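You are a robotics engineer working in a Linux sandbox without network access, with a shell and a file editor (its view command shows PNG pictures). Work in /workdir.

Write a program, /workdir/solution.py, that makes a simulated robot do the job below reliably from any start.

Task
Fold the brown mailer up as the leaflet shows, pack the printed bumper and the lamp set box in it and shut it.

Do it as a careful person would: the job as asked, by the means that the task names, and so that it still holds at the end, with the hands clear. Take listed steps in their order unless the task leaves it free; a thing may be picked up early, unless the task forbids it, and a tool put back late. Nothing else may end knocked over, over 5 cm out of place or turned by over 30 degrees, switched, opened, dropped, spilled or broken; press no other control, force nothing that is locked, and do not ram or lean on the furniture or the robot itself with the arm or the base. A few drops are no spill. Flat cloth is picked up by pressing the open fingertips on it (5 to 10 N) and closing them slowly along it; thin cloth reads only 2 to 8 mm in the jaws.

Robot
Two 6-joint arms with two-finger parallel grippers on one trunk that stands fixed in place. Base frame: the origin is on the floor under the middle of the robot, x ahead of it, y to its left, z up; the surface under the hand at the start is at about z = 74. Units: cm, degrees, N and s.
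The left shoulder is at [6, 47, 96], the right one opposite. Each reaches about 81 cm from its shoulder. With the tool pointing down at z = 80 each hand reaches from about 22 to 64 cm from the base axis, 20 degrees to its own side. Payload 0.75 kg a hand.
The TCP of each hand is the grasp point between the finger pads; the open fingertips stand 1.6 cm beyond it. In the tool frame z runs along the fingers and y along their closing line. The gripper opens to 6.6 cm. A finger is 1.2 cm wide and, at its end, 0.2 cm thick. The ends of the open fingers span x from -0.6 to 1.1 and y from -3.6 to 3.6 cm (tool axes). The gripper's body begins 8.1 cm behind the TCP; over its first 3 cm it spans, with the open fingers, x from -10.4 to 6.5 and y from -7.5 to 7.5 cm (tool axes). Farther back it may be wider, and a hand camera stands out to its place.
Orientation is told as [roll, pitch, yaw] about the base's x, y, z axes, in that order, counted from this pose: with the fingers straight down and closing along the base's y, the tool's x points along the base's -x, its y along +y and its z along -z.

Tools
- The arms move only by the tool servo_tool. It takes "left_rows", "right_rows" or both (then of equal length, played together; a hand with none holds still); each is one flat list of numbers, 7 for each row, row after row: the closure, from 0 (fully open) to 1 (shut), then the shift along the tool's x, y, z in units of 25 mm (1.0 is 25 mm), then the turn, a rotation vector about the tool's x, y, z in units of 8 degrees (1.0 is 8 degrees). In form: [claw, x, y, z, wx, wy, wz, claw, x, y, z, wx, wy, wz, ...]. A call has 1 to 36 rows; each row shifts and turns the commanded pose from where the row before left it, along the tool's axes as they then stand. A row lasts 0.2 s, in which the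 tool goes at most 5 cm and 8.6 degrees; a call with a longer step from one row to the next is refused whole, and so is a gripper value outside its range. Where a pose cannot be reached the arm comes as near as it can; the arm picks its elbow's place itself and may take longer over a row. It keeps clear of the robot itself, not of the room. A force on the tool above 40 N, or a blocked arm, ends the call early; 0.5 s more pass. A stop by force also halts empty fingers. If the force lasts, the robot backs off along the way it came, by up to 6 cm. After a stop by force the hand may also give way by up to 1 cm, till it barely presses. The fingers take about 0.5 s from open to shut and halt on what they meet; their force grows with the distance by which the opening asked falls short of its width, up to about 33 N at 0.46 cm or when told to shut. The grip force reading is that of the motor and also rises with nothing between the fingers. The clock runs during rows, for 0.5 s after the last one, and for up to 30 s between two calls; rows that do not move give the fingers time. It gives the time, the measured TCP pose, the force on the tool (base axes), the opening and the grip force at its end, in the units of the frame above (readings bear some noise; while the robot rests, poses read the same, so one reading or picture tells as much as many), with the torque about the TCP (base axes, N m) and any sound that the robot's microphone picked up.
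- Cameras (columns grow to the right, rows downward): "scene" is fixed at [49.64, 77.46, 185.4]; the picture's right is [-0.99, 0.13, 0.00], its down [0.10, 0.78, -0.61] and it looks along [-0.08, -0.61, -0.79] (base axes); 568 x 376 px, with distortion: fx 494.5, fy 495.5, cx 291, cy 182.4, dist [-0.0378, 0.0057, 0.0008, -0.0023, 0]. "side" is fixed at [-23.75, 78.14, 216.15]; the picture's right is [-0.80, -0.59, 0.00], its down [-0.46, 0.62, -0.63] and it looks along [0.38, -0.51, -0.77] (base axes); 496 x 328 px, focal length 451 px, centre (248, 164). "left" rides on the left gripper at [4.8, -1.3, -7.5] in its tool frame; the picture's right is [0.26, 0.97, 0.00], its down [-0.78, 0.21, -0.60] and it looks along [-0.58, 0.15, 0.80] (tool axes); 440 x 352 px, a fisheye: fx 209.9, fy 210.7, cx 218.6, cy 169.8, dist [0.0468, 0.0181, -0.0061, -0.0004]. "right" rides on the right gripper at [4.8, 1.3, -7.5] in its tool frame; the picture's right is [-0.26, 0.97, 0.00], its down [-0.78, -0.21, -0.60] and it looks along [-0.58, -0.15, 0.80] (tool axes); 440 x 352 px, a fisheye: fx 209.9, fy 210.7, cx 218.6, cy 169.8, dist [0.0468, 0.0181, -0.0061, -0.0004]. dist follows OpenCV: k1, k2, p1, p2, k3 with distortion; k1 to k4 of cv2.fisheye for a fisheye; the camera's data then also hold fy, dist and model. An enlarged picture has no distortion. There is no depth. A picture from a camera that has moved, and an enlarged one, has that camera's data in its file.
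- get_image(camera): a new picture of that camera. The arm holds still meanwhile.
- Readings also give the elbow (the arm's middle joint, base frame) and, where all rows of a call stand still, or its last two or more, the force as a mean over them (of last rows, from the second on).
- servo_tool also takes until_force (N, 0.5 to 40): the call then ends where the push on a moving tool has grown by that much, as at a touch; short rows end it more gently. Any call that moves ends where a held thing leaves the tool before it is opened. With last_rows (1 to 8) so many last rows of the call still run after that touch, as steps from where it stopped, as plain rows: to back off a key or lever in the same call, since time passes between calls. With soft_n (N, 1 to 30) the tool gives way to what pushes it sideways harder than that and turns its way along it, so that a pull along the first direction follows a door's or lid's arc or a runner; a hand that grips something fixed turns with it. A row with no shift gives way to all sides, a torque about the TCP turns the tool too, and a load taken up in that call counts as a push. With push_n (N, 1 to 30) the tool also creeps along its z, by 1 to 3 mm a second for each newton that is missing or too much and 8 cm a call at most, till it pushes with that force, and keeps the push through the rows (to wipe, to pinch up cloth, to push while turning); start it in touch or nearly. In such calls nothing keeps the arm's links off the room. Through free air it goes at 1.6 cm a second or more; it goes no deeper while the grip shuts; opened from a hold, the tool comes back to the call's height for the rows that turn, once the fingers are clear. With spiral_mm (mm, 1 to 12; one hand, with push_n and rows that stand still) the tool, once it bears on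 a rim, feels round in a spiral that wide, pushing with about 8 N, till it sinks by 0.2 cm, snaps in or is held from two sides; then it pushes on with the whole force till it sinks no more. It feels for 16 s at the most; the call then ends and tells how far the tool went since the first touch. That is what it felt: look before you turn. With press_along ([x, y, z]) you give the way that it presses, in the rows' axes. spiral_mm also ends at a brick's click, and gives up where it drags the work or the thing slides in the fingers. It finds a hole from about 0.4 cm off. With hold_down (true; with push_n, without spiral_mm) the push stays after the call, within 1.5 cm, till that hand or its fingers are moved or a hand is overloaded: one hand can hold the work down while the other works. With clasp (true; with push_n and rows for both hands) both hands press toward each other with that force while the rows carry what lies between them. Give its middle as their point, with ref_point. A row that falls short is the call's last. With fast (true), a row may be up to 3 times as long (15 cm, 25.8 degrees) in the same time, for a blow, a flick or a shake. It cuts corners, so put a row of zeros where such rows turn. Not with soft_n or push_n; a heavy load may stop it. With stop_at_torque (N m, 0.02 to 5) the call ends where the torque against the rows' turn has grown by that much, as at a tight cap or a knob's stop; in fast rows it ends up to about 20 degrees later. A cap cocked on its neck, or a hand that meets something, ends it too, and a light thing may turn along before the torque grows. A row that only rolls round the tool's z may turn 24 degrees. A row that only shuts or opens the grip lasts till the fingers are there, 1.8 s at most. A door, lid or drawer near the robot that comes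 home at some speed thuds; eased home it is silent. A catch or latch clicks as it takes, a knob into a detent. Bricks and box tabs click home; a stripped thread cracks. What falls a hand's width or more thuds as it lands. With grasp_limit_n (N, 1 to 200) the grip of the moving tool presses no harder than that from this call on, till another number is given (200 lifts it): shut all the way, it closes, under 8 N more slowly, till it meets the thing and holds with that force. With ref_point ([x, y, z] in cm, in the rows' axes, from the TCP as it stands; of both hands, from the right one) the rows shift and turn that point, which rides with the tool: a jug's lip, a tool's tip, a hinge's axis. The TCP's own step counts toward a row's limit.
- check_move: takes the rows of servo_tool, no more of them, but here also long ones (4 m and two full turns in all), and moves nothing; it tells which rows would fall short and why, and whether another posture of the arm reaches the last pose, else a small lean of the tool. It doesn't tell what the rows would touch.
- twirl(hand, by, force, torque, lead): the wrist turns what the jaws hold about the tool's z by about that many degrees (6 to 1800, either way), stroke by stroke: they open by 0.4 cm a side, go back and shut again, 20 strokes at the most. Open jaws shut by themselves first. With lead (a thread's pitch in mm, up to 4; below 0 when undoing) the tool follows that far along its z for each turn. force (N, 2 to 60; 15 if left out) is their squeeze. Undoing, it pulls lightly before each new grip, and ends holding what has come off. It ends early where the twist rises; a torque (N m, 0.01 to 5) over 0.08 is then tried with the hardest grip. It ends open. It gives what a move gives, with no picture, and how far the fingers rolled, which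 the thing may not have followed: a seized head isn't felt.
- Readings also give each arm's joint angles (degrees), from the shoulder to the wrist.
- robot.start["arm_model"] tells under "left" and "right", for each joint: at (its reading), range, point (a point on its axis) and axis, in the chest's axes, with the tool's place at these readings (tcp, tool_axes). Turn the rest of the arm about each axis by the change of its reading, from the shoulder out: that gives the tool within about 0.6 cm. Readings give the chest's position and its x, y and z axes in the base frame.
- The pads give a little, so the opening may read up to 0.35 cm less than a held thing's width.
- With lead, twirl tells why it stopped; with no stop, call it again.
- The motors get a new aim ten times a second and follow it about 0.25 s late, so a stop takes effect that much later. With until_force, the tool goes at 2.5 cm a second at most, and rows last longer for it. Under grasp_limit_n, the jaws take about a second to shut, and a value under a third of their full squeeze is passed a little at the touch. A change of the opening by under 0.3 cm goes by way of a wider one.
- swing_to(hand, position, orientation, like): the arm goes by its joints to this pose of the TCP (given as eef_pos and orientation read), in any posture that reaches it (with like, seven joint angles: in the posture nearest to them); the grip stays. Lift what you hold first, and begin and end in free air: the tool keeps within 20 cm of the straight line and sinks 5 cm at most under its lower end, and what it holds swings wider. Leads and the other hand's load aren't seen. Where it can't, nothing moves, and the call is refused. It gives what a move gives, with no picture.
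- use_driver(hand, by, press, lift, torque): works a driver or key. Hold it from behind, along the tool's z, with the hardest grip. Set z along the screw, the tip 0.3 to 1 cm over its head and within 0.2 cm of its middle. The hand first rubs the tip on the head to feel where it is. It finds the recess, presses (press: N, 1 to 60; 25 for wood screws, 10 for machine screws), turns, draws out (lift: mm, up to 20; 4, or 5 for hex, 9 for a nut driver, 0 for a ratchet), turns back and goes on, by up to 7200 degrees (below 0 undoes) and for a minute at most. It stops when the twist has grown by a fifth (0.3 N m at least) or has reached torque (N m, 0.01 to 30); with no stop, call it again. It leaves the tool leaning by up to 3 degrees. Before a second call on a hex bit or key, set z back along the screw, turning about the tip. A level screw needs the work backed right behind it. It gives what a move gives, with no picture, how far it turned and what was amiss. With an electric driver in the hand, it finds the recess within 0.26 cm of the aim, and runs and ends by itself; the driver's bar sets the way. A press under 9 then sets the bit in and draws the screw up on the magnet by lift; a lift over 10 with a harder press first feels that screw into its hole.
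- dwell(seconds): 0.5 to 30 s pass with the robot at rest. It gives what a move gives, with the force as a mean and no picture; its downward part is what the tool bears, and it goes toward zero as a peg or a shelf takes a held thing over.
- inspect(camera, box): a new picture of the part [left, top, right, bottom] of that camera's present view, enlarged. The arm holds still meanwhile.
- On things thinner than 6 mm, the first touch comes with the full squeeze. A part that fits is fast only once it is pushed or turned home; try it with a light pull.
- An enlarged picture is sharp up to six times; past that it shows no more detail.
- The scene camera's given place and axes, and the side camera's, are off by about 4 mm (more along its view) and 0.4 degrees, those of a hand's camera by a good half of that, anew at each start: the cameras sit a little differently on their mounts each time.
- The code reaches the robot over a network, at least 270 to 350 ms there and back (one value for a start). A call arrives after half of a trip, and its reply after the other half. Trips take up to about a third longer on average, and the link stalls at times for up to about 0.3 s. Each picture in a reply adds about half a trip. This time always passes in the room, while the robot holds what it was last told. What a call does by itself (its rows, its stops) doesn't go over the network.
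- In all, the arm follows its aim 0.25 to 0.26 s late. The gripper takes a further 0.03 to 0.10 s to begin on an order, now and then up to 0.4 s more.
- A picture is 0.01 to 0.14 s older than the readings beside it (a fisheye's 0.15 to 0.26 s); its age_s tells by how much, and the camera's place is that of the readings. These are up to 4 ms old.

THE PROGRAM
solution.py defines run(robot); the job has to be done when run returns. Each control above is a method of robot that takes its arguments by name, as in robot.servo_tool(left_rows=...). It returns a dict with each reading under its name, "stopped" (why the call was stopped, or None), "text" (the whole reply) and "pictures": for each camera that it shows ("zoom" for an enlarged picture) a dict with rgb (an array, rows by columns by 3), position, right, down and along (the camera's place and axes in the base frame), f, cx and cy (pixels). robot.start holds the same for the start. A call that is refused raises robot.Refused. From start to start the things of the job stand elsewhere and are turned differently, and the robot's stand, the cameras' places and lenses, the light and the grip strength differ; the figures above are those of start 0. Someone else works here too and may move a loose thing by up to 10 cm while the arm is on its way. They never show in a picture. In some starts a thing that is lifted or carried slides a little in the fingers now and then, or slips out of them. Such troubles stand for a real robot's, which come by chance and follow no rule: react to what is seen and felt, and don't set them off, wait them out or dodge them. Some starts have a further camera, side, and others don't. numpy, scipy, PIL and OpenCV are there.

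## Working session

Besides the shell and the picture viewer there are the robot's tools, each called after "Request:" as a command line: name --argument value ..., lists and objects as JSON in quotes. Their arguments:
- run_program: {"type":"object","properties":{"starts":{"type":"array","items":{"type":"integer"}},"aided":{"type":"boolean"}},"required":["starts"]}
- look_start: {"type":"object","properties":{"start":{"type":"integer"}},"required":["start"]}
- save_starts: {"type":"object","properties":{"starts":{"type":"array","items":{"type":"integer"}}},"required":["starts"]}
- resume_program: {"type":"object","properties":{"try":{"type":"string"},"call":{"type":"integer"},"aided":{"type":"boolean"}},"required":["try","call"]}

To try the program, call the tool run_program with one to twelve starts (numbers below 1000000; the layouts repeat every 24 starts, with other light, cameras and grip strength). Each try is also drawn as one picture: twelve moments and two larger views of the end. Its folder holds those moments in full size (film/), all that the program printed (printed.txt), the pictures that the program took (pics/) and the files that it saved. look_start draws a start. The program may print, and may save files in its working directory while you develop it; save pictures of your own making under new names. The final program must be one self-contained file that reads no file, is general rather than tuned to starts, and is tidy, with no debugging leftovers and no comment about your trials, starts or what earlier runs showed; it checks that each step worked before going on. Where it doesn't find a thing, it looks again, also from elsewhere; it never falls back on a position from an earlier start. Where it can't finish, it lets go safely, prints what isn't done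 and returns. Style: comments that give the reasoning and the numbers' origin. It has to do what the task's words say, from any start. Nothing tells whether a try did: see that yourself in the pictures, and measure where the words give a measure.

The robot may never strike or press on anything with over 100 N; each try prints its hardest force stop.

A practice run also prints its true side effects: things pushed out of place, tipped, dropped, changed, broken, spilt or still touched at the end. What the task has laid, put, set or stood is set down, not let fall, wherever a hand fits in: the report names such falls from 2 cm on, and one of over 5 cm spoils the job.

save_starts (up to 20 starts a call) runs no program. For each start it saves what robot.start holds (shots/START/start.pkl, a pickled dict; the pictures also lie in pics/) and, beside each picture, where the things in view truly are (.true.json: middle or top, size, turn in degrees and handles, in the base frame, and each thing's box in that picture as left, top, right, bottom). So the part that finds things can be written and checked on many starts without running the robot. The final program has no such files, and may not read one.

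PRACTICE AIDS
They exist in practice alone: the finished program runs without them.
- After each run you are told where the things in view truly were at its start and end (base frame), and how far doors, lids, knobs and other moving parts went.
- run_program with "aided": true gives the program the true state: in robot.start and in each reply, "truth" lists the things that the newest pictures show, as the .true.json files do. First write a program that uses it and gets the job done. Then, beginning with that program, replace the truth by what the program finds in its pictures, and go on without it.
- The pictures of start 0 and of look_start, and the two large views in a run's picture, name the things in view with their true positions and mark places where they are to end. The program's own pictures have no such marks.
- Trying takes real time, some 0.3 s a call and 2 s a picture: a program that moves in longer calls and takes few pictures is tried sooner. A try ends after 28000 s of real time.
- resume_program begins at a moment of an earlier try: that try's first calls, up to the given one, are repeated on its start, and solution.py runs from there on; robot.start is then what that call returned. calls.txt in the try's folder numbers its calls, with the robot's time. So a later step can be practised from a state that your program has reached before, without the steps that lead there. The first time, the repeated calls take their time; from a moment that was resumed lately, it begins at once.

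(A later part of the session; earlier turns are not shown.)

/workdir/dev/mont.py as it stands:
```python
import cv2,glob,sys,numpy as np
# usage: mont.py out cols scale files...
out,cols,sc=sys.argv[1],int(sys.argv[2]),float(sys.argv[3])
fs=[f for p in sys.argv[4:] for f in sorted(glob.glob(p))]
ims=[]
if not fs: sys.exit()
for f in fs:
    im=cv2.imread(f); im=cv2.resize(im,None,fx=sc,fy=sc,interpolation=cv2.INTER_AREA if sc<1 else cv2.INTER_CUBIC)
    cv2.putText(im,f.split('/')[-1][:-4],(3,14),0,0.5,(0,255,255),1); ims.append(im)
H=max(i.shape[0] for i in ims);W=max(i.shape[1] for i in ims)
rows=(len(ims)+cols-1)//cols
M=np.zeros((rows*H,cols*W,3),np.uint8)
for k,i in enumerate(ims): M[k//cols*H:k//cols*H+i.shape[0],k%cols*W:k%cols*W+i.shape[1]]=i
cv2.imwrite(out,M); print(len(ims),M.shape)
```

Request:
run_program --starts '[6,30,31]' --aided true

```text
start 6: the program ran to its end; ended at 419 s after 194 calls; force stops 1, the hardest at 40 N; side effects: mailer front is still touched; picture: runs/059_start6/film.png
truly, at the start (base frame, cm): brown mailer middle [37.9, 1.3, 74.1], turned -96.0 degrees; printed bumper middle [34.1, 37.4, 74.8], turned 142.0 degrees; brown mailer inside top [38.3, 1.2, 74.3], turned -96.0 degrees; lamp set box middle [33.4, -26.6, 74.9], turned -78.0 degrees; brown mailer right wall top middle [36.3, -13.6, 74.1], turned to -0.0 degrees (shut 90.0, open 0.0); brown mailer right outer wall middle [36.7, -10.4, 74.1], turned to -0.0 degrees (shut 90.0, open 0.0); brown mailer right inner wall middle [36.0, -16.7, 74.1], turned to -0.0 degrees (shut 90.0, open 0.0); brown mailer right front ear middle [28.9, -8.6, 74.1], turned to -0.0 degrees (shut 90.0, open 0.0); brown mailer left front ear middle [31.1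, 12.8, 74.1], turned to -0.0 degrees (shut 90.0, open 0.0); brown mailer left wall top middle [39.4, 16.2, 74.1], turned to -0.0 degrees (shut 90.0, open 0.0); brown mailer left outer wall middle [39.1, 13.0, 74.1], turned to -0.0 degrees (shut 90.0, open 0.0); brown mailer left inner wall middle [39.7, 19.3, 74.1], turned to -0.0 degrees (shut 90.0, open 0.0); brown mailer right back ear middle [44.6, -10.2, 74.1], turned to 0.0 degrees (shut 90.0, open 0.0); brown mailer front wall middle [29.9, 2.1, 74.1], turned to 0.0 degrees (shut 90.0, open 0.0); brown mailer left back ear middle [46.9, 11.2, 74.1], turned to 0.0 degrees (shut 90.0, open 0.0); brown mailer back wall middle [45.9, 0.5, 74.1], turned to -0.0 degrees (shut 90.0, open 0.0)
truly, at the end (base frame, cm): brown mailer middle [41.3, 0.2, 74.2], turned -91.0 degrees; printed bumper middle [34.1, 37.4, 74.8], turned 142.0 degrees; brown mailer inside top [41.7, 0.2, 74.3], turned -91.0 degrees; lamp set box middle [33.4, -26.6, 74.9], turned -78.0 degrees; brown mailer right front ear middle [38.1, -8.2, 77.0], turned to 89.3 degrees (shut 90.0, open 0.0); brown mailer front wall middle [36.1, 0.3, 77.0], turned to 87.7 degrees (shut 90.0, open 0.0); brown mailer right outer wall middle [41.1, -10.8, 76.0], turned to 39.7 degrees (shut 90.0, open 0.0); brown mailer right inner wall middle [41.1, -11.1, 80.6], turned to 39.1 degrees (shut 90.0, open 0.0); brown mailer right back ear middle [44.6, -8.4, 77.3], turned to 88.2 degrees (shut 90.0, open 0.0); brown mailer right wall top middle [41.1, -13.0, 78.2], turned to 53.2 degrees (shut 90.0, open 0.0); brown mailer back wall middle [47.0, 0.1, 77.0], turned to 79.4 degrees (shut 90.0, open 0.0); brown mailer left wall top middle [41.5, 12.7, 79.0],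 turned to 33.0 degrees (shut 90.0, open 0.0); brown mailer left front ear middle [38.5, 8.8, 77.0], turned to 89.9 degrees (shut 90.0, open 0.0); brown mailer left inner wall middle [41.5, 10.3, 80.8], turned to 65.8 degrees (shut 90.0, open 0.0); brown mailer left lid wing middle [48.6, 9.9, 84.8], turned to 1.2 degrees (shut 90.0, open 0.0); brown mailer lid middle [48.4, 0.1, 84.8], turned to -0.1 degrees (shut 90.0, open 0.0)
truly, parts that move: brown mailer right wall top turns from 90 (shut) to 0 (open) degrees: -0 at the start, -0.6 to 92.6 on the way, 53.2 at the end; brown mailer right outer wall turns from 90 (shut) to 0 (open) degrees: -0 at the start, -19.9 to 91 on the way, 39.7 at the end; brown mailer right inner wall turns from 90 (shut) to 0 (open) degrees: -0 at the start, -0 to 70 on the way, 39.1 at the end; brown mailer right front ear turns from 90 (shut) to 0 (open) degrees: -0 at the start, -7 to 172 on the way, 89.3 at the end; brown mailer left front ear turns from 90 (shut) to 0 (open) degrees: -0 at the start, -37.7 to 172 on the way, 89.9 at the end; brown mailer left wall top turns from 90 (shut) to 0 (open) degrees: -0 at the start, -0 to 66 on the way, 33 at the end; brown mailer left outer wall turns from 90 (shut) to 0 (open) degrees: -0 at the start, -0 to 91 on the way, 90.4 at the end; brown mailer left inner wall turns from 90 (shut) to 0 (open) degrees: -0 at the start, -0 to 119.1 on the way, 65.8 at the end

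start 30: the program ran to its end; ended at 437 s after 200 calls; force stops 0; side effects: mailer front is still touched; mailer right inner is still touched; picture: runs/059_start30/film.png
truly, at the start (base frame, cm): brown mailer middle [37.9, 1.3, 74.1], turned -96.0 degrees; printed bumper middle [34.1, 37.5, 74.8], turned 142.0 degrees; brown mailer inside top [38.3, 1.3, 74.3], turned -96.0 degrees; lamp set box middle [33.5, -26.6, 74.9], turned -78.0 degrees; brown mailer right outer wall middle [36.7, -10.4, 74.1], turned to -0.0 degrees (shut 90.0, open 0.0); brown mailer right wall top middle [36.3, -13.6, 74.1], turned to -0.0 degrees (shut 90.0, open 0.0); brown mailer right front ear middle [28.9, -8.6, 74.1], turned to -0.0 degrees (shut 90.0, open 0.0); brown mailer right inner wall middle [36.0, -16.7, 74.1], turned to -0.0 degrees (shut 90.0, open 0.0); brown mailer right back ear middle [44.6, -10.2, 74.1], turned to 0.0 degrees (shut 90.0, open 0.0); brown mailer front wall middle [29.9, 2.1, 74.1], turned to 0.0 degrees (shut 90.0, open 0.0); brown mailer left inner wall middle [39.7, 19.3, 74.1], turned to -0.0 degrees (shut 90.0, open 0.0); brown mailer left wall top middle [39.4, 16.2, 74.1], turned to -0.0 degrees (shut 90.0, open 0.0); brown mailer left outer wall middle [39.1, 13.0, 74.1], turned to -0.0 degrees (shut 90.0, open 0.0); brown mailer left front ear middle [31.1, 12.8, 74.1], turned to -0.0 degrees (shut 90.0, open 0.0); brown mailer back wall middle [45.9, 0.5, 74.1], turned to -0.0 degrees (shut 90.0, open 0.0); brown mailer right lid wing middle [52.8, -10.1, 74.1], turned to 0.0 degrees (shut 90.0, open 0.0)
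truly, at the end (base frame, cm): brown mailer middle [41.4, 1.3, 74.2], turned -91.0 degrees; printed bumper middle [34.1, 37.5, 74.8], turned 142.0 degrees; brown mailer inside top [41.8, 1.3, 74.3], turned -91.0 degrees; lamp set box middle [33.5, -26.6, 74.9], turned -78.0 degrees; brown mailer right front ear middle [38.3, -7.1, 77.0], turned to 89.8 degrees (shut 90.0, open 0.0); brown mailer front wall middle [36.1, 1.4, 77.0], turned to 87.6 degrees (shut 90.0, open 0.0); brown mailer right inner wall middle [41.2, -10.7, 79.8], turned to 75.9 degrees (shut 90.0, open 0.0); brown mailer right outer wall middle [41.2, -9.9, 75.7], turned to 32.4 degrees (shut 90.0, open 0.0); brown mailer right back ear middle [44.7, -7.3, 77.3], turned to 87.7 degrees (shut 90.0, open 0.0); brown mailer right wall top middle [41.2, -12.6, 77.6], turned to 28.4 degrees (shut 90.0, open 0.0); brown mailer back wall middle [47.1, 1.3, 77.0], turned to 79.1 degrees (shut 90.0, open 0.0); brown mailer left wall top middle [41.6, 13.8, 79.1], turned to 32.1 degrees (shut 90.0, open 0.0); brown mailer left inner wall middle [41.6, 11.4, 80.7], turned to 68.2 degrees (shut 90.0, open 0.0); brown mailer right lid wing middle [48.4, -8.6, 84.8], turned to 1.3 degrees (shut 90.0, open 0.0); brown mailer left front ear middle [38.5, 9.9, 77.0], turned to 90.1 degrees (shut 90.0, open 0.0); brown mailer left lid wing middle [48.7, 11.0, 84.8], turned to 1.2 degrees (shut 90.0, open 0.0)
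truly, parts that move: brown mailer right outer wall turns from 90 (shut) to 0 (open) degrees: -0 at the start, -13.2 to 90.9 on the way, 32.4 at the end; brown mailer right wall top turns from 90 (shut) to 0 (open) degrees: -0 at the start, -0.5 to 57.8 on the way, 28.4 at the end; brown mailer right front ear turns from 90 (shut) to 0 (open) degrees: -0 at the start, -5.5 to 172 on the way, 89.8 at the end; brown mailer right inner wall turns from 90 (shut) to 0 (open) degrees: -0 at the start, -0 to 123.8 on the way, 75.9 at the end; brown mailer right back ear turns from 90 (shut) to 0 (open) degrees: 0 at the start, -13.4 to 172 on the way, 87.7 at the end; brown mailer front wall turns from 90 (shut) to 0 (open) degrees: 0 at the start, -0.1 to 138.6 on the way, 87.6 at the end; brown mailer left inner wall turns from 90 (shut) to 0 (open) degrees: -0 at the start, -0 to 121.1 on the way, 68.2 at the end; brown mailer left wall top turns from 90 (shut) to 0 (open) degrees: -0 at the start, -0 to 61.7 on the way, 32.1 at the end

start 31: the program ran to its end; ended at 430 s after 196 calls; force stops 0; side effects: mailer front is still touched; mailer right inner is still touched; picture: runs/059_start31/film.png
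truly, at the start (base frame, cm): brown mailer middle [35.4, 0.2, 74.1], turned -77.0 degrees; printed bumper middle [50.4, 33.4, 74.8], turned 136.0 degrees; brown mailer inside top [35.8, 0.2, 74.3], turned -77.0 degrees; lamp set box middle [35.5, -34.4, 74.9], turned -30.0 degrees; brown mailer right front ear middle [30.1, -12.1, 74.1], turned to -0.0 degrees (shut 90.0, open 0.0); brown mailer right outer wall middle [38.1, -11.3, 74.1], turned to -0.0 degrees (shut 90.0, open 0.0); brown mailer right wall top middle [38.8, -14.4, 74.1], turned to -0.0 degrees (shut 90.0, open 0.0); brown mailer right inner wall middle [39.5, -17.5, 74.1], turned to -0.0 degrees (shut 90.0, open 0.0); brown mailer front wall middle [27.6, -1.6, 74.1], turned to 0.0 degrees (shut 90.0, open 0.0); brown mailer right back ear middle [45.6, -8.5, 74.1], turned to 0.0 degrees (shut 90.0, open 0.0); brown mailer left front ear middle [25.3, 8.8, 74.1], turned to -0.0 degrees (shut 90.0, open 0.0); brown mailer left outer wall middle [32.8, 11.6, 74.1], turned to -0.0 degrees (shut 90.0, open 0.0); brown mailer left wall top middle [32.1, 14.8, 74.1], turned to -0.0 degrees (shut 90.0, open 0.0); brown mailer left inner wall middle [31.4, 17.8, 74.1], turned to -0.0 degrees (shut 90.0, open 0.0); brown mailer back wall middle [43.3, 2.0, 74.1], turned to -0.0 degrees (shut 90.0, open 0.0); brown mailer left back ear middle [40.7, 12.4, 74.1], turned to 0.0 degrees (shut 90.0, open 0.0)
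truly, at the end (base frame, cm): brown mailer middle [42.1, 1.4, 74.2], turned -91.0 degrees; printed bumper middle [50.4, 33.4, 74.8], turned 136.0 degrees; brown mailer inside top [42.5, 1.4, 74.3], turned -91.0 degrees; lamp set box middle [35.5, -34.4, 74.9], turned -30.0 degrees; brown mailer right front ear middle [38.9, -7.0, 77.0], turned to 89.1 degrees (shut 90.0, open 0.0); brown mailer front wall middle [36.8, 1.5, 77.0], turned to 87.1 degrees (shut 90.0, open 0.0); brown mailer right inner wall middle [41.9, -10.4, 79.4], turned to 88.3 degrees (shut 90.0, open 0.0); brown mailer right outer wall middle [41.9, -9.9, 75.7], turned to 31.6 degrees (shut 90.0, open 0.0); brown mailer right back ear middle [45.4, -7.2, 77.3], turned to 87.7 degrees (shut 90.0, open 0.0); brown mailer right wall top middle [41.9, -12.5, 77.5], turned to 23.9 degrees (shut 90.0, open 0.0); brown mailer back wall middle [47.8, 1.3, 77.0], turned to 80.0 degrees (shut 90.0, open 0.0); brown mailer left wall top middle [42.3, 13.9, 79.0], turned to 35.9 degrees (shut 90.0, open 0.0); brown mailer left inner wall middle [42.3, 11.5, 80.7], turned to 63.9 degrees (shut 90.0, open 0.0); brown mailer right lid wing middle [49.0, -8.5, 84.8], turned to 1.2 degrees (shut 90.0, open 0.0); brown mailer left front ear middle [39.2, 10.0, 77.0], turned to 89.5 degrees (shut 90.0, open 0.0); brown mailer left lid wing middle [49.3, 11.1, 84.8], turned to 1.2 degrees (shut 90.0, open 0.0)
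truly, parts that move: brown mailer right front ear turns from 90 (shut) to 0 (open) degrees: -0 at the start, -6.6 to 172 on the way, 89.1 at the end; brown mailer right outer wall turns from 90 (shut) to 0 (open) degrees: -0 at the start, -17.8 to 90.8 on the way, 31.6 at the end; brown mailer right wall top turns from 90 (shut) to 0 (open) degrees: -0 at the start, -0.6 to 50.5 on the way, 23.9 at the end; brown mailer right inner wall turns from 90 (shut) to 0 (open) degrees: -0 at the start, -0 to 136.9 on the way, 88.3 at the end; brown mailer front wall turns from 90 (shut) to 0 (open) degrees: 0 at the start, 0 to 139.3 on the way, 87.1 at the end; brown mailer right back ear turns from 90 (shut) to 0 (open) degrees: 0 at the start, -14.7 to 172 on the way, 87.7 at the end; brown mailer left front ear turns from 90 (shut) to 0 (open) degrees: -0 at the start, -37.3 to 172 on the way, 89.5 at the end; brown mailer left outer wall turns from 90 (shut) to 0 (open) degrees: -0 at the start, -0 to 91.1 on the way, 90.2 at the end
```

```bash
cd /workdir && for d in $(ls -d runs/059*); do echo "## $d"; tail -3 $d/printed.txt; grep -E "STATE|MARK|BAD|STOP|edge|click" $d/log.txt | cut -c1-170; done
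```

```text
## runs/059_start30
   edge dy 0.1
   STATE F82 Lfe5 Rbe1 Rfe-1 Rw1 (array([36.6,  2.6, 74.2]), -3.0, 0)
   edge dy -0.08
   STATE B86 F82 Lbe-23 Lfe5 Rfe-1 Ro-2 Rw1 (array([37.2,  2. , 74.2]), -1.0, 1)
MARK walls 103
   STATE B83 F90 Lbe100 Lfe100 Lw1 Rfe-1 Rw1 (array([41.2,  0.5, 74.1]), -2.0, 0)
   STATE B83 F89 Lbe100 Lfe100 Lw1 Rbe100 Rfe100 Rw2 (array([41.6, -0.2, 74.2]), 1.0, 0)
MARK ears 144
   edge dy -0.33
   STOP 163 stopped in row 2 (right hand): the held thing left the tool; the commanded pose is now the measured one []
   STATE B82 F88 Lbe100 Lfe100 Lw1 Rbe90 Rfe90 Ri71 Ro90 Rt28 Rw1 (array([41.7, -0.5, 74.2]), 0.0, 0)
MARK flap1 169
   edge dy -0.16
   STOP 193 stopped in row 2 (left hand): the held thing left the tool; the commanded pose is now the measured one []
   STOP 194 stopped in row 3 (left hand): the held thing left the tool; the commanded pose is now the measured one []
   STOP 195 stopped in row 3 (left hand): the held thing left the tool; the commanded pose is now the measured one []
   STATE B79 F88 Lbe90 Lfe90 Li68 Lo90 Lt32 Lw1 Rbe88 Rfe90 Ri76 Ro32 Rt28 Rw1 (array([41.4,  1.3, 74.2]), -1.0, 0)
MARK flap2 200
## runs/059_start31
   edge dy 0.2
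   STATE F82 Lfe6 Rbe1 Rfe-1 Rw1 (array([36.3,  1.8, 74.2]), 4.0, 0)
   edge dy 0.09
   STATE B85 F82 Lbe-23 Lfe3 Lt1 Rbe-1 Rfe-1 Ro-3 Rt1 Rw1 (array([37.5,  2.3, 74.3]), 0.0, 1)
MARK walls 98
   STATE B83 F90 Lbe100 Lfe100 Lt1 Lw1 Rfe-1 Rt1 Rw1 (array([41.8,  0.6, 74.1]), -1.0, 0)
   STATE B84 F87 Lbe100 Lfe100 Lt1 Lw1 Rbe100 Rfe100 Rt1 Rw1 (array([42.4, -0.2, 74.2]), 3.0, 0)
MARK ears 139
   edge dy -0.29
   STOP 159 stopped in row 2 (right hand): the held thing left the tool; the commanded pose is now the measured one []
   STATE B84 F87 Lbe100 Lfe99 Lw1 Rbe90 Rfe89 Ri78 Ro90 Rt23 Rw1 (array([42.5, -0.4, 74.2]), 2.0, 0)
MARK flap1 165
   edge dy -0.04
   STOP 191 stopped in row 2 (left hand): the held thing left the tool; the commanded pose is now the measured one []
   STOP 192 stopped in row 2 (left hand): the held thing left the tool; the commanded pose is now the measured one []
   STATE B80 F87 Lbe90 Lfe90 Li64 Lo90 Lt36 Lw1 Rbe88 Rfe89 Ri88 Ro32 Rt24 Rw1 (array([42.1,  1.4, 74.2]), -1.0, 0)
MARK flap2 196
## runs/059_start6
   edge dy 0.24
   STATE F83 Lfe6 Rbe1 Rfe-1 Rw1 (array([36.3,  2.7, 74.2]), -1.0, 0)
   edge dy 0.04
   STATE B86 F82 Lbe-23 Lfe3 Lt1 Rbe-7 Rfe-1 Ri1 Ro-3 Rt1 Rw1 (array([36.9,  2.2, 74.3]), 0.0, 1)
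MARK walls 97
   STATE B84 F90 Lbe100 Lfe100 Lt1 Lw1 Rbe-7 Rfe-1 Ri1 Rt1 Rw1 (array([41.3,  0.4, 74.1]), -2.0, 0)
   STATE B84 F88 Lbe100 Lfe100 Lt1 Lw1 Rbe100 Rfe100 Ri1 Rt1 Rw1 (array([41.6, -0.4, 74.2]), 1.0, 0)
MARK ears 138
   edge dy -0.28
   STATE B84 F87 Lbe100 Lfe98 Lt1 Lw1 Rbe89 Rfe89 Ri39 Ro89 Rt54 Rw1 (array([41.6, -0.7, 74.2]), 0.0, 0)
MARK flap1 163
   STOP 164 stopped in row 2 (left hand): the force on the tool passed its limit at 40 N (the readings are from after the stop); the commanded pose is now the measured on
   edge dy -0.17
   STOP 188 stopped in row 2 (left hand): the held thing left the tool; the commanded pose is now the measured one []
   STATE B79 F88 Lbe90 Lfe90 Li66 Lo90 Lt33 Lw1 Rbe88 Rfe89 Ri39 Ro40 Rt53 Rw1 (array([41.3,  0.2, 74.2]), -1.0, 0)
MARK flap2 194
```

```bash
cd /workdir && grep -E "^[0-9]+ (over|back|free|first)" runs/059_start6/log.txt | head -12 | cut -c1-150; for s in 6 31; do echo; grep -E "^1[456][0-9] (look|raise|open|upright|wipe|clamp|free|pinch)" runs/059_start$s/log.txt | cut -c1-150; done; grep look runs/059_start31/log.txt | sed -n '19,40p' | cut -c1-110
```

```text
50 first |l -4.3,8.9,3.1 e0.1,0.0,-0.1 F-15,12,6 w0.19 |box 0.1,0.2 -0 F62 Lfe85
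53 over |l -4.9,10.3,3.1 e0.2,-0.5,0.6 F10,-8,-9 w0.21 |box 0.2,0.5 -0 t3 F88 Lfe-1 Rbe2 Ro3
54 over |l -4.3,10.1,2.9 e-0.0,-0.2,0.2 F-10,2,4 w0.16 |box 0.1,0.5 -0 t3 F140 Lfe-37 Rfe-5
55 over |l -4.3,10.1,2.8 e-0.0,-0.2,0.2 F-9,3,4 w0.16 |box 0.1,0.5 -0 t3 Rfe-7
57 back |l -5.2,10.6,2.4 e-0.1,-0.3,-0.0 F-9,3,5 w0.16 |box -0.1,0.6 1 F88 Lfe6 Rfe-1 Ri3 Ro-4 Rt2
58 free |l -5.0,15.4,7.9 e-0.1,-0.1,0.2 F8,-6,-9 w2.49 |box -0.1,0.7 1 F83 Ri0 Ro-0 Rt-0
85 first |l 4.5,9.2,3.0 e-0.0,0.0,-0.2 F-0,-1,10 w0.20 |box -0.1,-0.0 1 t1 B60 Lbe72 Lfe3 Ro-2 !! lcam~Lfe 0.2@12/14
88 over |l 5.7,10.7,2.4 e0.3,0.0,-0.1 F-10,4,7 w0.19 |box 0.2,0.1 -0 t1 B88 Lbe-5
89 over |l 4.7,9.8,2.8 e0.1,0.2,-0.3 F13,-7,-7 w0.19 |box -0.2,0.2 2 Lbe-61 Rbe-3 Ro-0 !! lbig~Lw 0.5@8/15; lrail~Lw 0.2@12/15; lwrist~Lw 0.4@14/15
90 over |l 4.2,9.3,2.9 e0.6,0.3,0.1 F14,-9,-4 w0.27 |box -0.5,0.3 3 B144 Lbe-79 Rbe-14 Ro-2 !! lrail~tuck 0.2@0/5; lwrist~Lw 0.8@0/5; lrail~Lw 0.8@4/5
92 back |l 5.2,11.0,1.9 e-0.1,0.3,-0.6 F9,2,-8 w0.20 |box -0.0,0.1 2 t5 B86 Lbe-5 Lo3 Lt2 Rbe-7 Ri8 Ro-20 Rt7
93 free |l 5.5,16.4,6.2 e-0.1,-0.0,-0.3 F10,-3,-9 w2.51 |box -0.0,0.3 2 t1 Lbe-23 Lo1 Ri1 Ro-3 Rt1

140 look r ok q0.58 n22 m-0.4,0.5,-0.1 r-0.2,0.0,-1.0 |box 0.3,0.3 -1.3
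149 pinch |r -2.2,-15.1,3.3 e0.6,0.2,-0.1 F14,14,-2 w0.18 |box 0.2,0.2 -1 Ri56 Ro10 Rt15
150 raise |r -2.3,-8.5,8.8 e0.5,-0.6,-0.8 F-14,-18,-4 w0.18 |box 0.1,0.0 -2 t1 Ri12 Ro87 Rt2
151 open |r -2.4,-22.2,12.4 e0.4,0.0,-0.0 F14,7,-3 w6.61 |box 0.1,0.0 -2 Lfe98 Ri28 Rt6
152 upright |r -1.2,-10.6,7.0 e0.1,-0.4,-0.2 F-12,-10,2 w3.41 |box 0.1,0.0 -2 Ri35 Ro84 Rt9
153 wipe |r -1.1,-9.6,6.8 e0.2,-0.3,0.1 F-11,-12,6 w3.36 |box 0.1,0.0 -2 Ri43 Ro91 Rt15
154 wipe |r -1.1,-9.0,6.3 e0.2,-0.0,0.3 F-9,-11,8 w3.17 |box 0.1,0.0 -2 Rfe108 Ri51 Rt36
155 wipe |r -1.1,-8.6,5.7 e0.2,0.1,0.5 F-9,-9,9 w2.80 |box 0.1,0.0 -2 Rfe105 Rt65
156 wipe |r -1.1,-8.2,5.0 e0.2,0.3,0.4 F-12,-10,7 w2.03 |box 0.1,0.0 -2 Rbe89 Rfe92 Ri59 Ro86 Rt76
157 wipe |r -1.1,-8.1,4.3 e0.2,0.1,0.3 F-12,-12,9 w1.54 |box 0.1,0.0 -2 Rbe90 Ri69 Ro90 Rt90 !! rcam~Rw 0.9@0/2
158 wipe |r -1.1,-8.1,3.7 e0.2,-0.0,0.5 F-10,-10,6 w1.68 |box 0.1,0.0 -2 Rfe90 Ro89 Rt92 !! rcam~Rw 0.7@0/2
159 wipe |r -1.1,-8.0,3.4 e0.2,0.0,0.9 F-13,-14,15 w1.71 |box 0.1,0.0 -2 !! rcam~Rw 0.8@0/2
160 wipe |r -0.9,-7.9,3.0 e0.4,0.1,1.4 F-17,-17,19 w1.84 |box 0.1,0.0 -2 !! rcam~Rw 0.6@0/3
161 clamp |r -0.9,-7.9,2.9 e0.4,0.6,1.3 F-10,-11,15 w1.79 |box 0.1,0.0 -2 !! rcam~Rw 0.7@0/3
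162 free |r -1.3,-20.1,13.8 e-0.0,-0.1,-0.2 F15,9,-2 w3.05 |box 0.2,0.0 -2 Ri39 Rt54 !! rcam~Rw 0.7@0/14

141 look r ok q0.65 n22 m-0.6,0.0,-0.2 r-0.2,-0.0,-1.5 |box 0.6,0.4 -0.3
151 pinch |r -2.5,-15.3,3.4 e0.3,0.0,-0.0 F15,13,-0 w0.21 |box 0.6,0.3 -1 Ri62 Ro7
152 raise |r -2.5,-8.5,9.0 e0.3,-0.5,-0.6 F-16,-22,-2 w0.18 |box 0.6,0.3 -1 t1 Ri15 Ro86 Rt1
153 open |r -2.8,-22.2,12.4 e0.0,0.1,0.0 F16,9,-2 w6.61 |box 0.6,0.3 -1 Ri31 Rt3
154 upright |r -1.1,-10.5,7.2 e0.2,-0.3,-0.0 F-14,-13,3 w3.40 |box 0.6,0.3 -1 Ri40 Ro82 Rt6 !! IK r d46.7 [29, 18, 91, 13, 44, -169] [41, 32, 106, 21,
155 wipe |r -1.0,-9.3,6.9 e0.3,-0.0,0.2 F-6,-6,5 w3.41 |box 0.6,0.3 -1 Ri48 Ro89 Rt9
156 wipe |r -1.0,-8.7,6.5 e0.3,0.2,0.5 F-9,-9,9 w3.20 |box 0.6,0.3 -1 Ri61 Ro91 Rt15
157 wipe |r -1.0,-8.5,5.8 e0.3,0.2,0.6 F-11,-11,8 w2.82 |box 0.7,0.3 -1 Ri92 Rt19
158 wipe |r -1.1,-7.9,4.8 e0.2,0.5,0.2 F-5,-5,4 w2.83 |box 0.6,0.2 -1 Rbe88 Rfe90 Ri121 Ro83 Rt4
159 wipe |r -1.1,-7.9,4.3 e0.0,0.0,0.0 F-3,-2,1 w1.89 |box 0.7,0.2 -1 t1 Rbe89 Ri135 Ro90 Rt11
160 wipe |r -1.0,-7.9,4.1 e0.3,0.2,0.8 F-11,-12,9 w1.70 |box 0.7,0.2 -1 Ri137 Rt16
161 wipe |r -0.9,-7.8,3.5 e0.4,0.2,1.0 F-13,-13,11 w1.71 |box 0.7,0.2 -1 Ri134 Rt24
162 wipe |r -0.8,-7.8,2.7 e0.5,0.2,1.1 F-12,-15,12 w1.74 |box 0.7,0.2 -1 Ri131 Rt33
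163 clamp |r -0.8,-8.2,2.3 e0.5,0.4,0.7 F-7,-7,6 w1.03 |box 0.7,0.2 -1 Ri125 Rt50
164 free |r -1.4,-20.0,14.1 e-0.1,0.0,0.1 F14,9,-2 w2.95 |box 0.7,0.2 -1 Ri78 Rt23
32 look l ok q0.68 n90 m0.2,-0.0,0.2 r0.0,0.1,-0.1 |box 0.2,0.1 -0.0
33 look r ok q0.65 n100 m0.1,-0.0,0.1 r-0.2,-0.3,-0.1 |box 0.2,0.1 -0.0
38 look l ok q0.82 n107 m-0.1,-0.3,-0.1 r-0.2,0.1,-0.0 |box 0.4,0.1 0.0
50 look l ok q0.79 n58 m-0.1,-0.4,0.1 r0.1,-0.0,-0.1 |box 0.4,0.1 0.8
62 look l ok q0.72 n86 m0.5,-0.2,-0.2 r0.1,0.0,-1.5 |box 0.2,0.0 0.3
63 look r ok q0.69 n95 m0.0,0.1,-0.0 r0.0,0.1,-0.0 |box 0.3,0.1 0.4
68 look l ok q0.67 n75 m0.2,0.0,-0.2 r-0.3,0.2,-0.7 |box 0.3,0.2 -0.3
69 look r ok q0.76 n85 m0.1,0.1,-0.2 r-0.1,-0.1,0.2 |box 0.3,0.3 -0.2
73 look l ok q0.75 n75 m-0.6,-0.6,-0.0 r0.5,-0.1,0.8 |box 0.3,0.0 0.6
85 look l ok q0.80 n49 m-1.1,-0.3,0.0 r-0.3,0.0,1.2 |box 0.2,0.2 0.7
97 look l ok q0.65 n37 m0.9,-0.4,-0.7 r-0.5,0.3,-2.4 |box 0.2,-0.1 -0.5
98 look r ok q0.49 n39 m0.2,0.2,-0.0 r0.3,0.6,0.6 |box 0.3,-0.1 -0.3
105 look l ok q0.64 n20 m-0.4,-0.5,0.1 r-0.1,0.1,0.2 |box 0.5,-0.0 1.3
112 look l ok q0.85 n14 m-0.6,-0.1,-0.0 r-0.0,-0.1,-0.8 |box 0.2,0.1 0.3
127 look r ok q0.64 n17 m-1.3,1.0,0.0 r0.1,-0.3,-1.9 |box 0.9,0.4 -1.0
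134 look r ok q0.82 n12 m-0.6,0.2,0.1 r-0.0,0.1,0.7 |box 0.5,0.4 -1.1
141 look r ok q0.65 n22 m-0.6,0.0,-0.2 r-0.2,-0.0,-1.5 |box 0.6,0.4 -0.3
174 look l ok q0.64 n22 m-1.0,-1.3,-0.1 r0.2,-0.0,0.6 |box 0.7,-0.1 -0.2
```

```bash
cd /workdir && python3 dev/mont.py /tmp/a.png 3 0.8 "runs/059_start*/z*.png"
```

```text
6 (604, 1362, 3)
```

View /tmp/a.png

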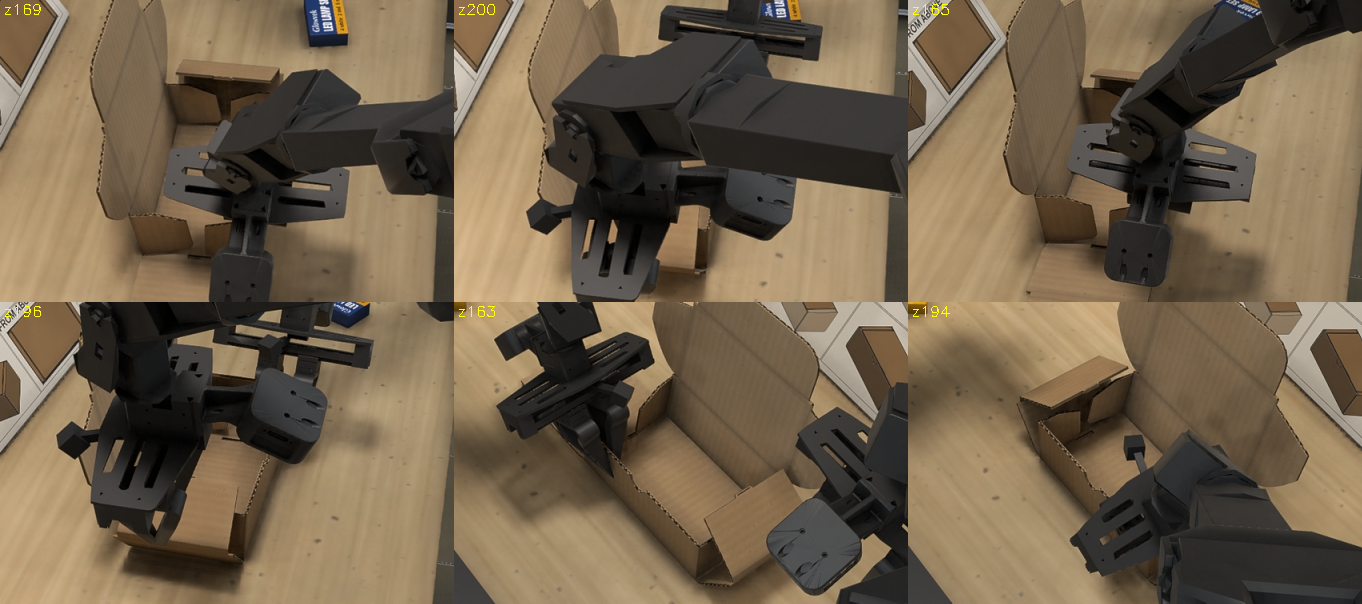

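```bash
cd /workdir && for s in 6 30 31; do grep -E " B[0-9]+" runs/059_start$s/log.txt | grep -v STATE | tail -n +4 | sed -E 's/\|[lr] [^|]*//' | cut -c1-120; echo; done; python3 dev/mont.py /tmp/a.png 3 1 "runs/059_start31/l1[0-9]*.jpg"
```

```text
88 over |box 0.2,0.1 -0 t1 B88 Lbe-5
90 over |box -0.5,0.3 3 B144 Lbe-79 Rbe-14 Ro-2 !! lrail~tuck 0.2@0/5; lwrist~Lw 0.8@0/5; lrail~Lw 0.8@4/5; lcam~Lw 0.1@
92 back |box -0.0,0.1 2 t5 B86 Lbe-5 Lo3 Lt2 Rbe-7 Ri8 Ro-20 Rt7
99 grab |box 0.1,-0.4 -1 B82 F90
113 sweep |box -0.1,-0.0 -0 B87 Lbe160
114 clamp |box -0.1,-0.0 -0 B91 Lbe172 !! lbig~Lw 0.7@0/3
116 free |box 0.0,-0.0 -0 B84 Lbe100 !! lbig~Lw 0.7@0/10
121 grab |box 0.0,0.4 -1 t1 B81 F89
135 sweep |box 0.2,-0.0 -1 B87 Rbe156
136 clamp |box 0.2,0.1 -1 B93 F88 Rbe172 !! rbig~Rw 0.7@0/3
138 free |box 0.3,-0.0 -1 B84 Rbe100 !! rbig~Rw 0.7@0/10
167  |box 1.1,-0.6 -1 B83 F81
168 grab |box -0.2,-0.8 1 B80 F90 Ro40

94 over |box 0.3,0.1 -0 t1 B88 Lbe-5
96 over |box -0.4,0.2 3 B142 Lbe-79 Rbe-10 !! lrail~Lw 0.2@0/5; lwrist~Lw 0.3@0/5; lcam~Lw 0.2@4/5
98 back |box 0.2,0.2 1 t3 B86 Lbe-5 Lo3 Rbe-1 Ri5 Ro-13 Rt4
104  |box -0.1,-0.2 -0 t1 B83 F78
105 grab |box 0.0,-0.2 -0 t1 B80 F89 Ro-0
119 sweep |box 0.0,-0.1 -0 B87 Lbe153
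120 clamp |box 0.1,-0.2 -1 B93 Lbe172 !! lbig~Lw 0.7@0/3
122 free |box 0.2,-0.2 -1 B83 Lbe100 !! lbig~Lw 0.8@0/10
127 grab |box 0.2,0.5 -0 B81 F89
141 sweep |box 0.4,0.3 -1 B88 Rbe150
142 clamp |box 0.4,0.3 -1 B92 Rbe172 !! rbig~Rw 0.8@0/3
144 free |box 0.4,0.3 -1 B83 Rbe100 Rw2 !! rbig~Rw 0.8@0/10
171 ungrab |box 0.1,0.5 -1 B82 Lfe88 Rbe88 Ro51
174 grab |box -0.1,0.3 0 B79 F89 Ri81 Ro36 Rt30

89 over |box 0.4,0.4 1 t2 B87 Lbe-5
90 over |box 0.0,0.4 3 B138 Lbe-62 Rbe-2 Ro-0 !! lbig~Lw 0.4@8/15; lrail~Lw 0.1@14/15; lwrist~Lw 0.5@14/15
91 over |box -0.4,0.5 4 B143 Lbe-79 Rbe-11 Ro-2 !! lbig~Lw 0.2@4/5
93 back |box 0.2,0.4 3 t4 B85 Lbe-5 Lo3 Rbe-1 Ri7 Ro-18 Rt6
100 grab |box 0.4,-0.1 1 t1 B81 F89
114 sweep |box 0.4,0.1 -1 B86 Lbe151
115 clamp |box 0.4,0.1 -1 B90 Lbe172 !! lbig~Lw 0.6@0/3
117 free |box 0.5,0.1 -1 B83 Lbe100 !! lbig~Lw 0.7@0/10
122 grab |box 0.7,0.5 0 t1 B81 F89
129 sweep |box 1.1,0.5 0 B80 Rfe156 Ro-0
136 sweep |box 0.6,0.5 -0 B88 F87 Rbe148
137 clamp |box 0.6,0.5 -0 B92 Rbe172 !! rbig~Rw 0.8@0/3
139 free |box 0.7,0.5 1 B84 Rbe100
170 grab |box 0.2,0.5 1 B80 F89 Ri94 Ro36 Rt26

6 (704, 1320, 3)
```

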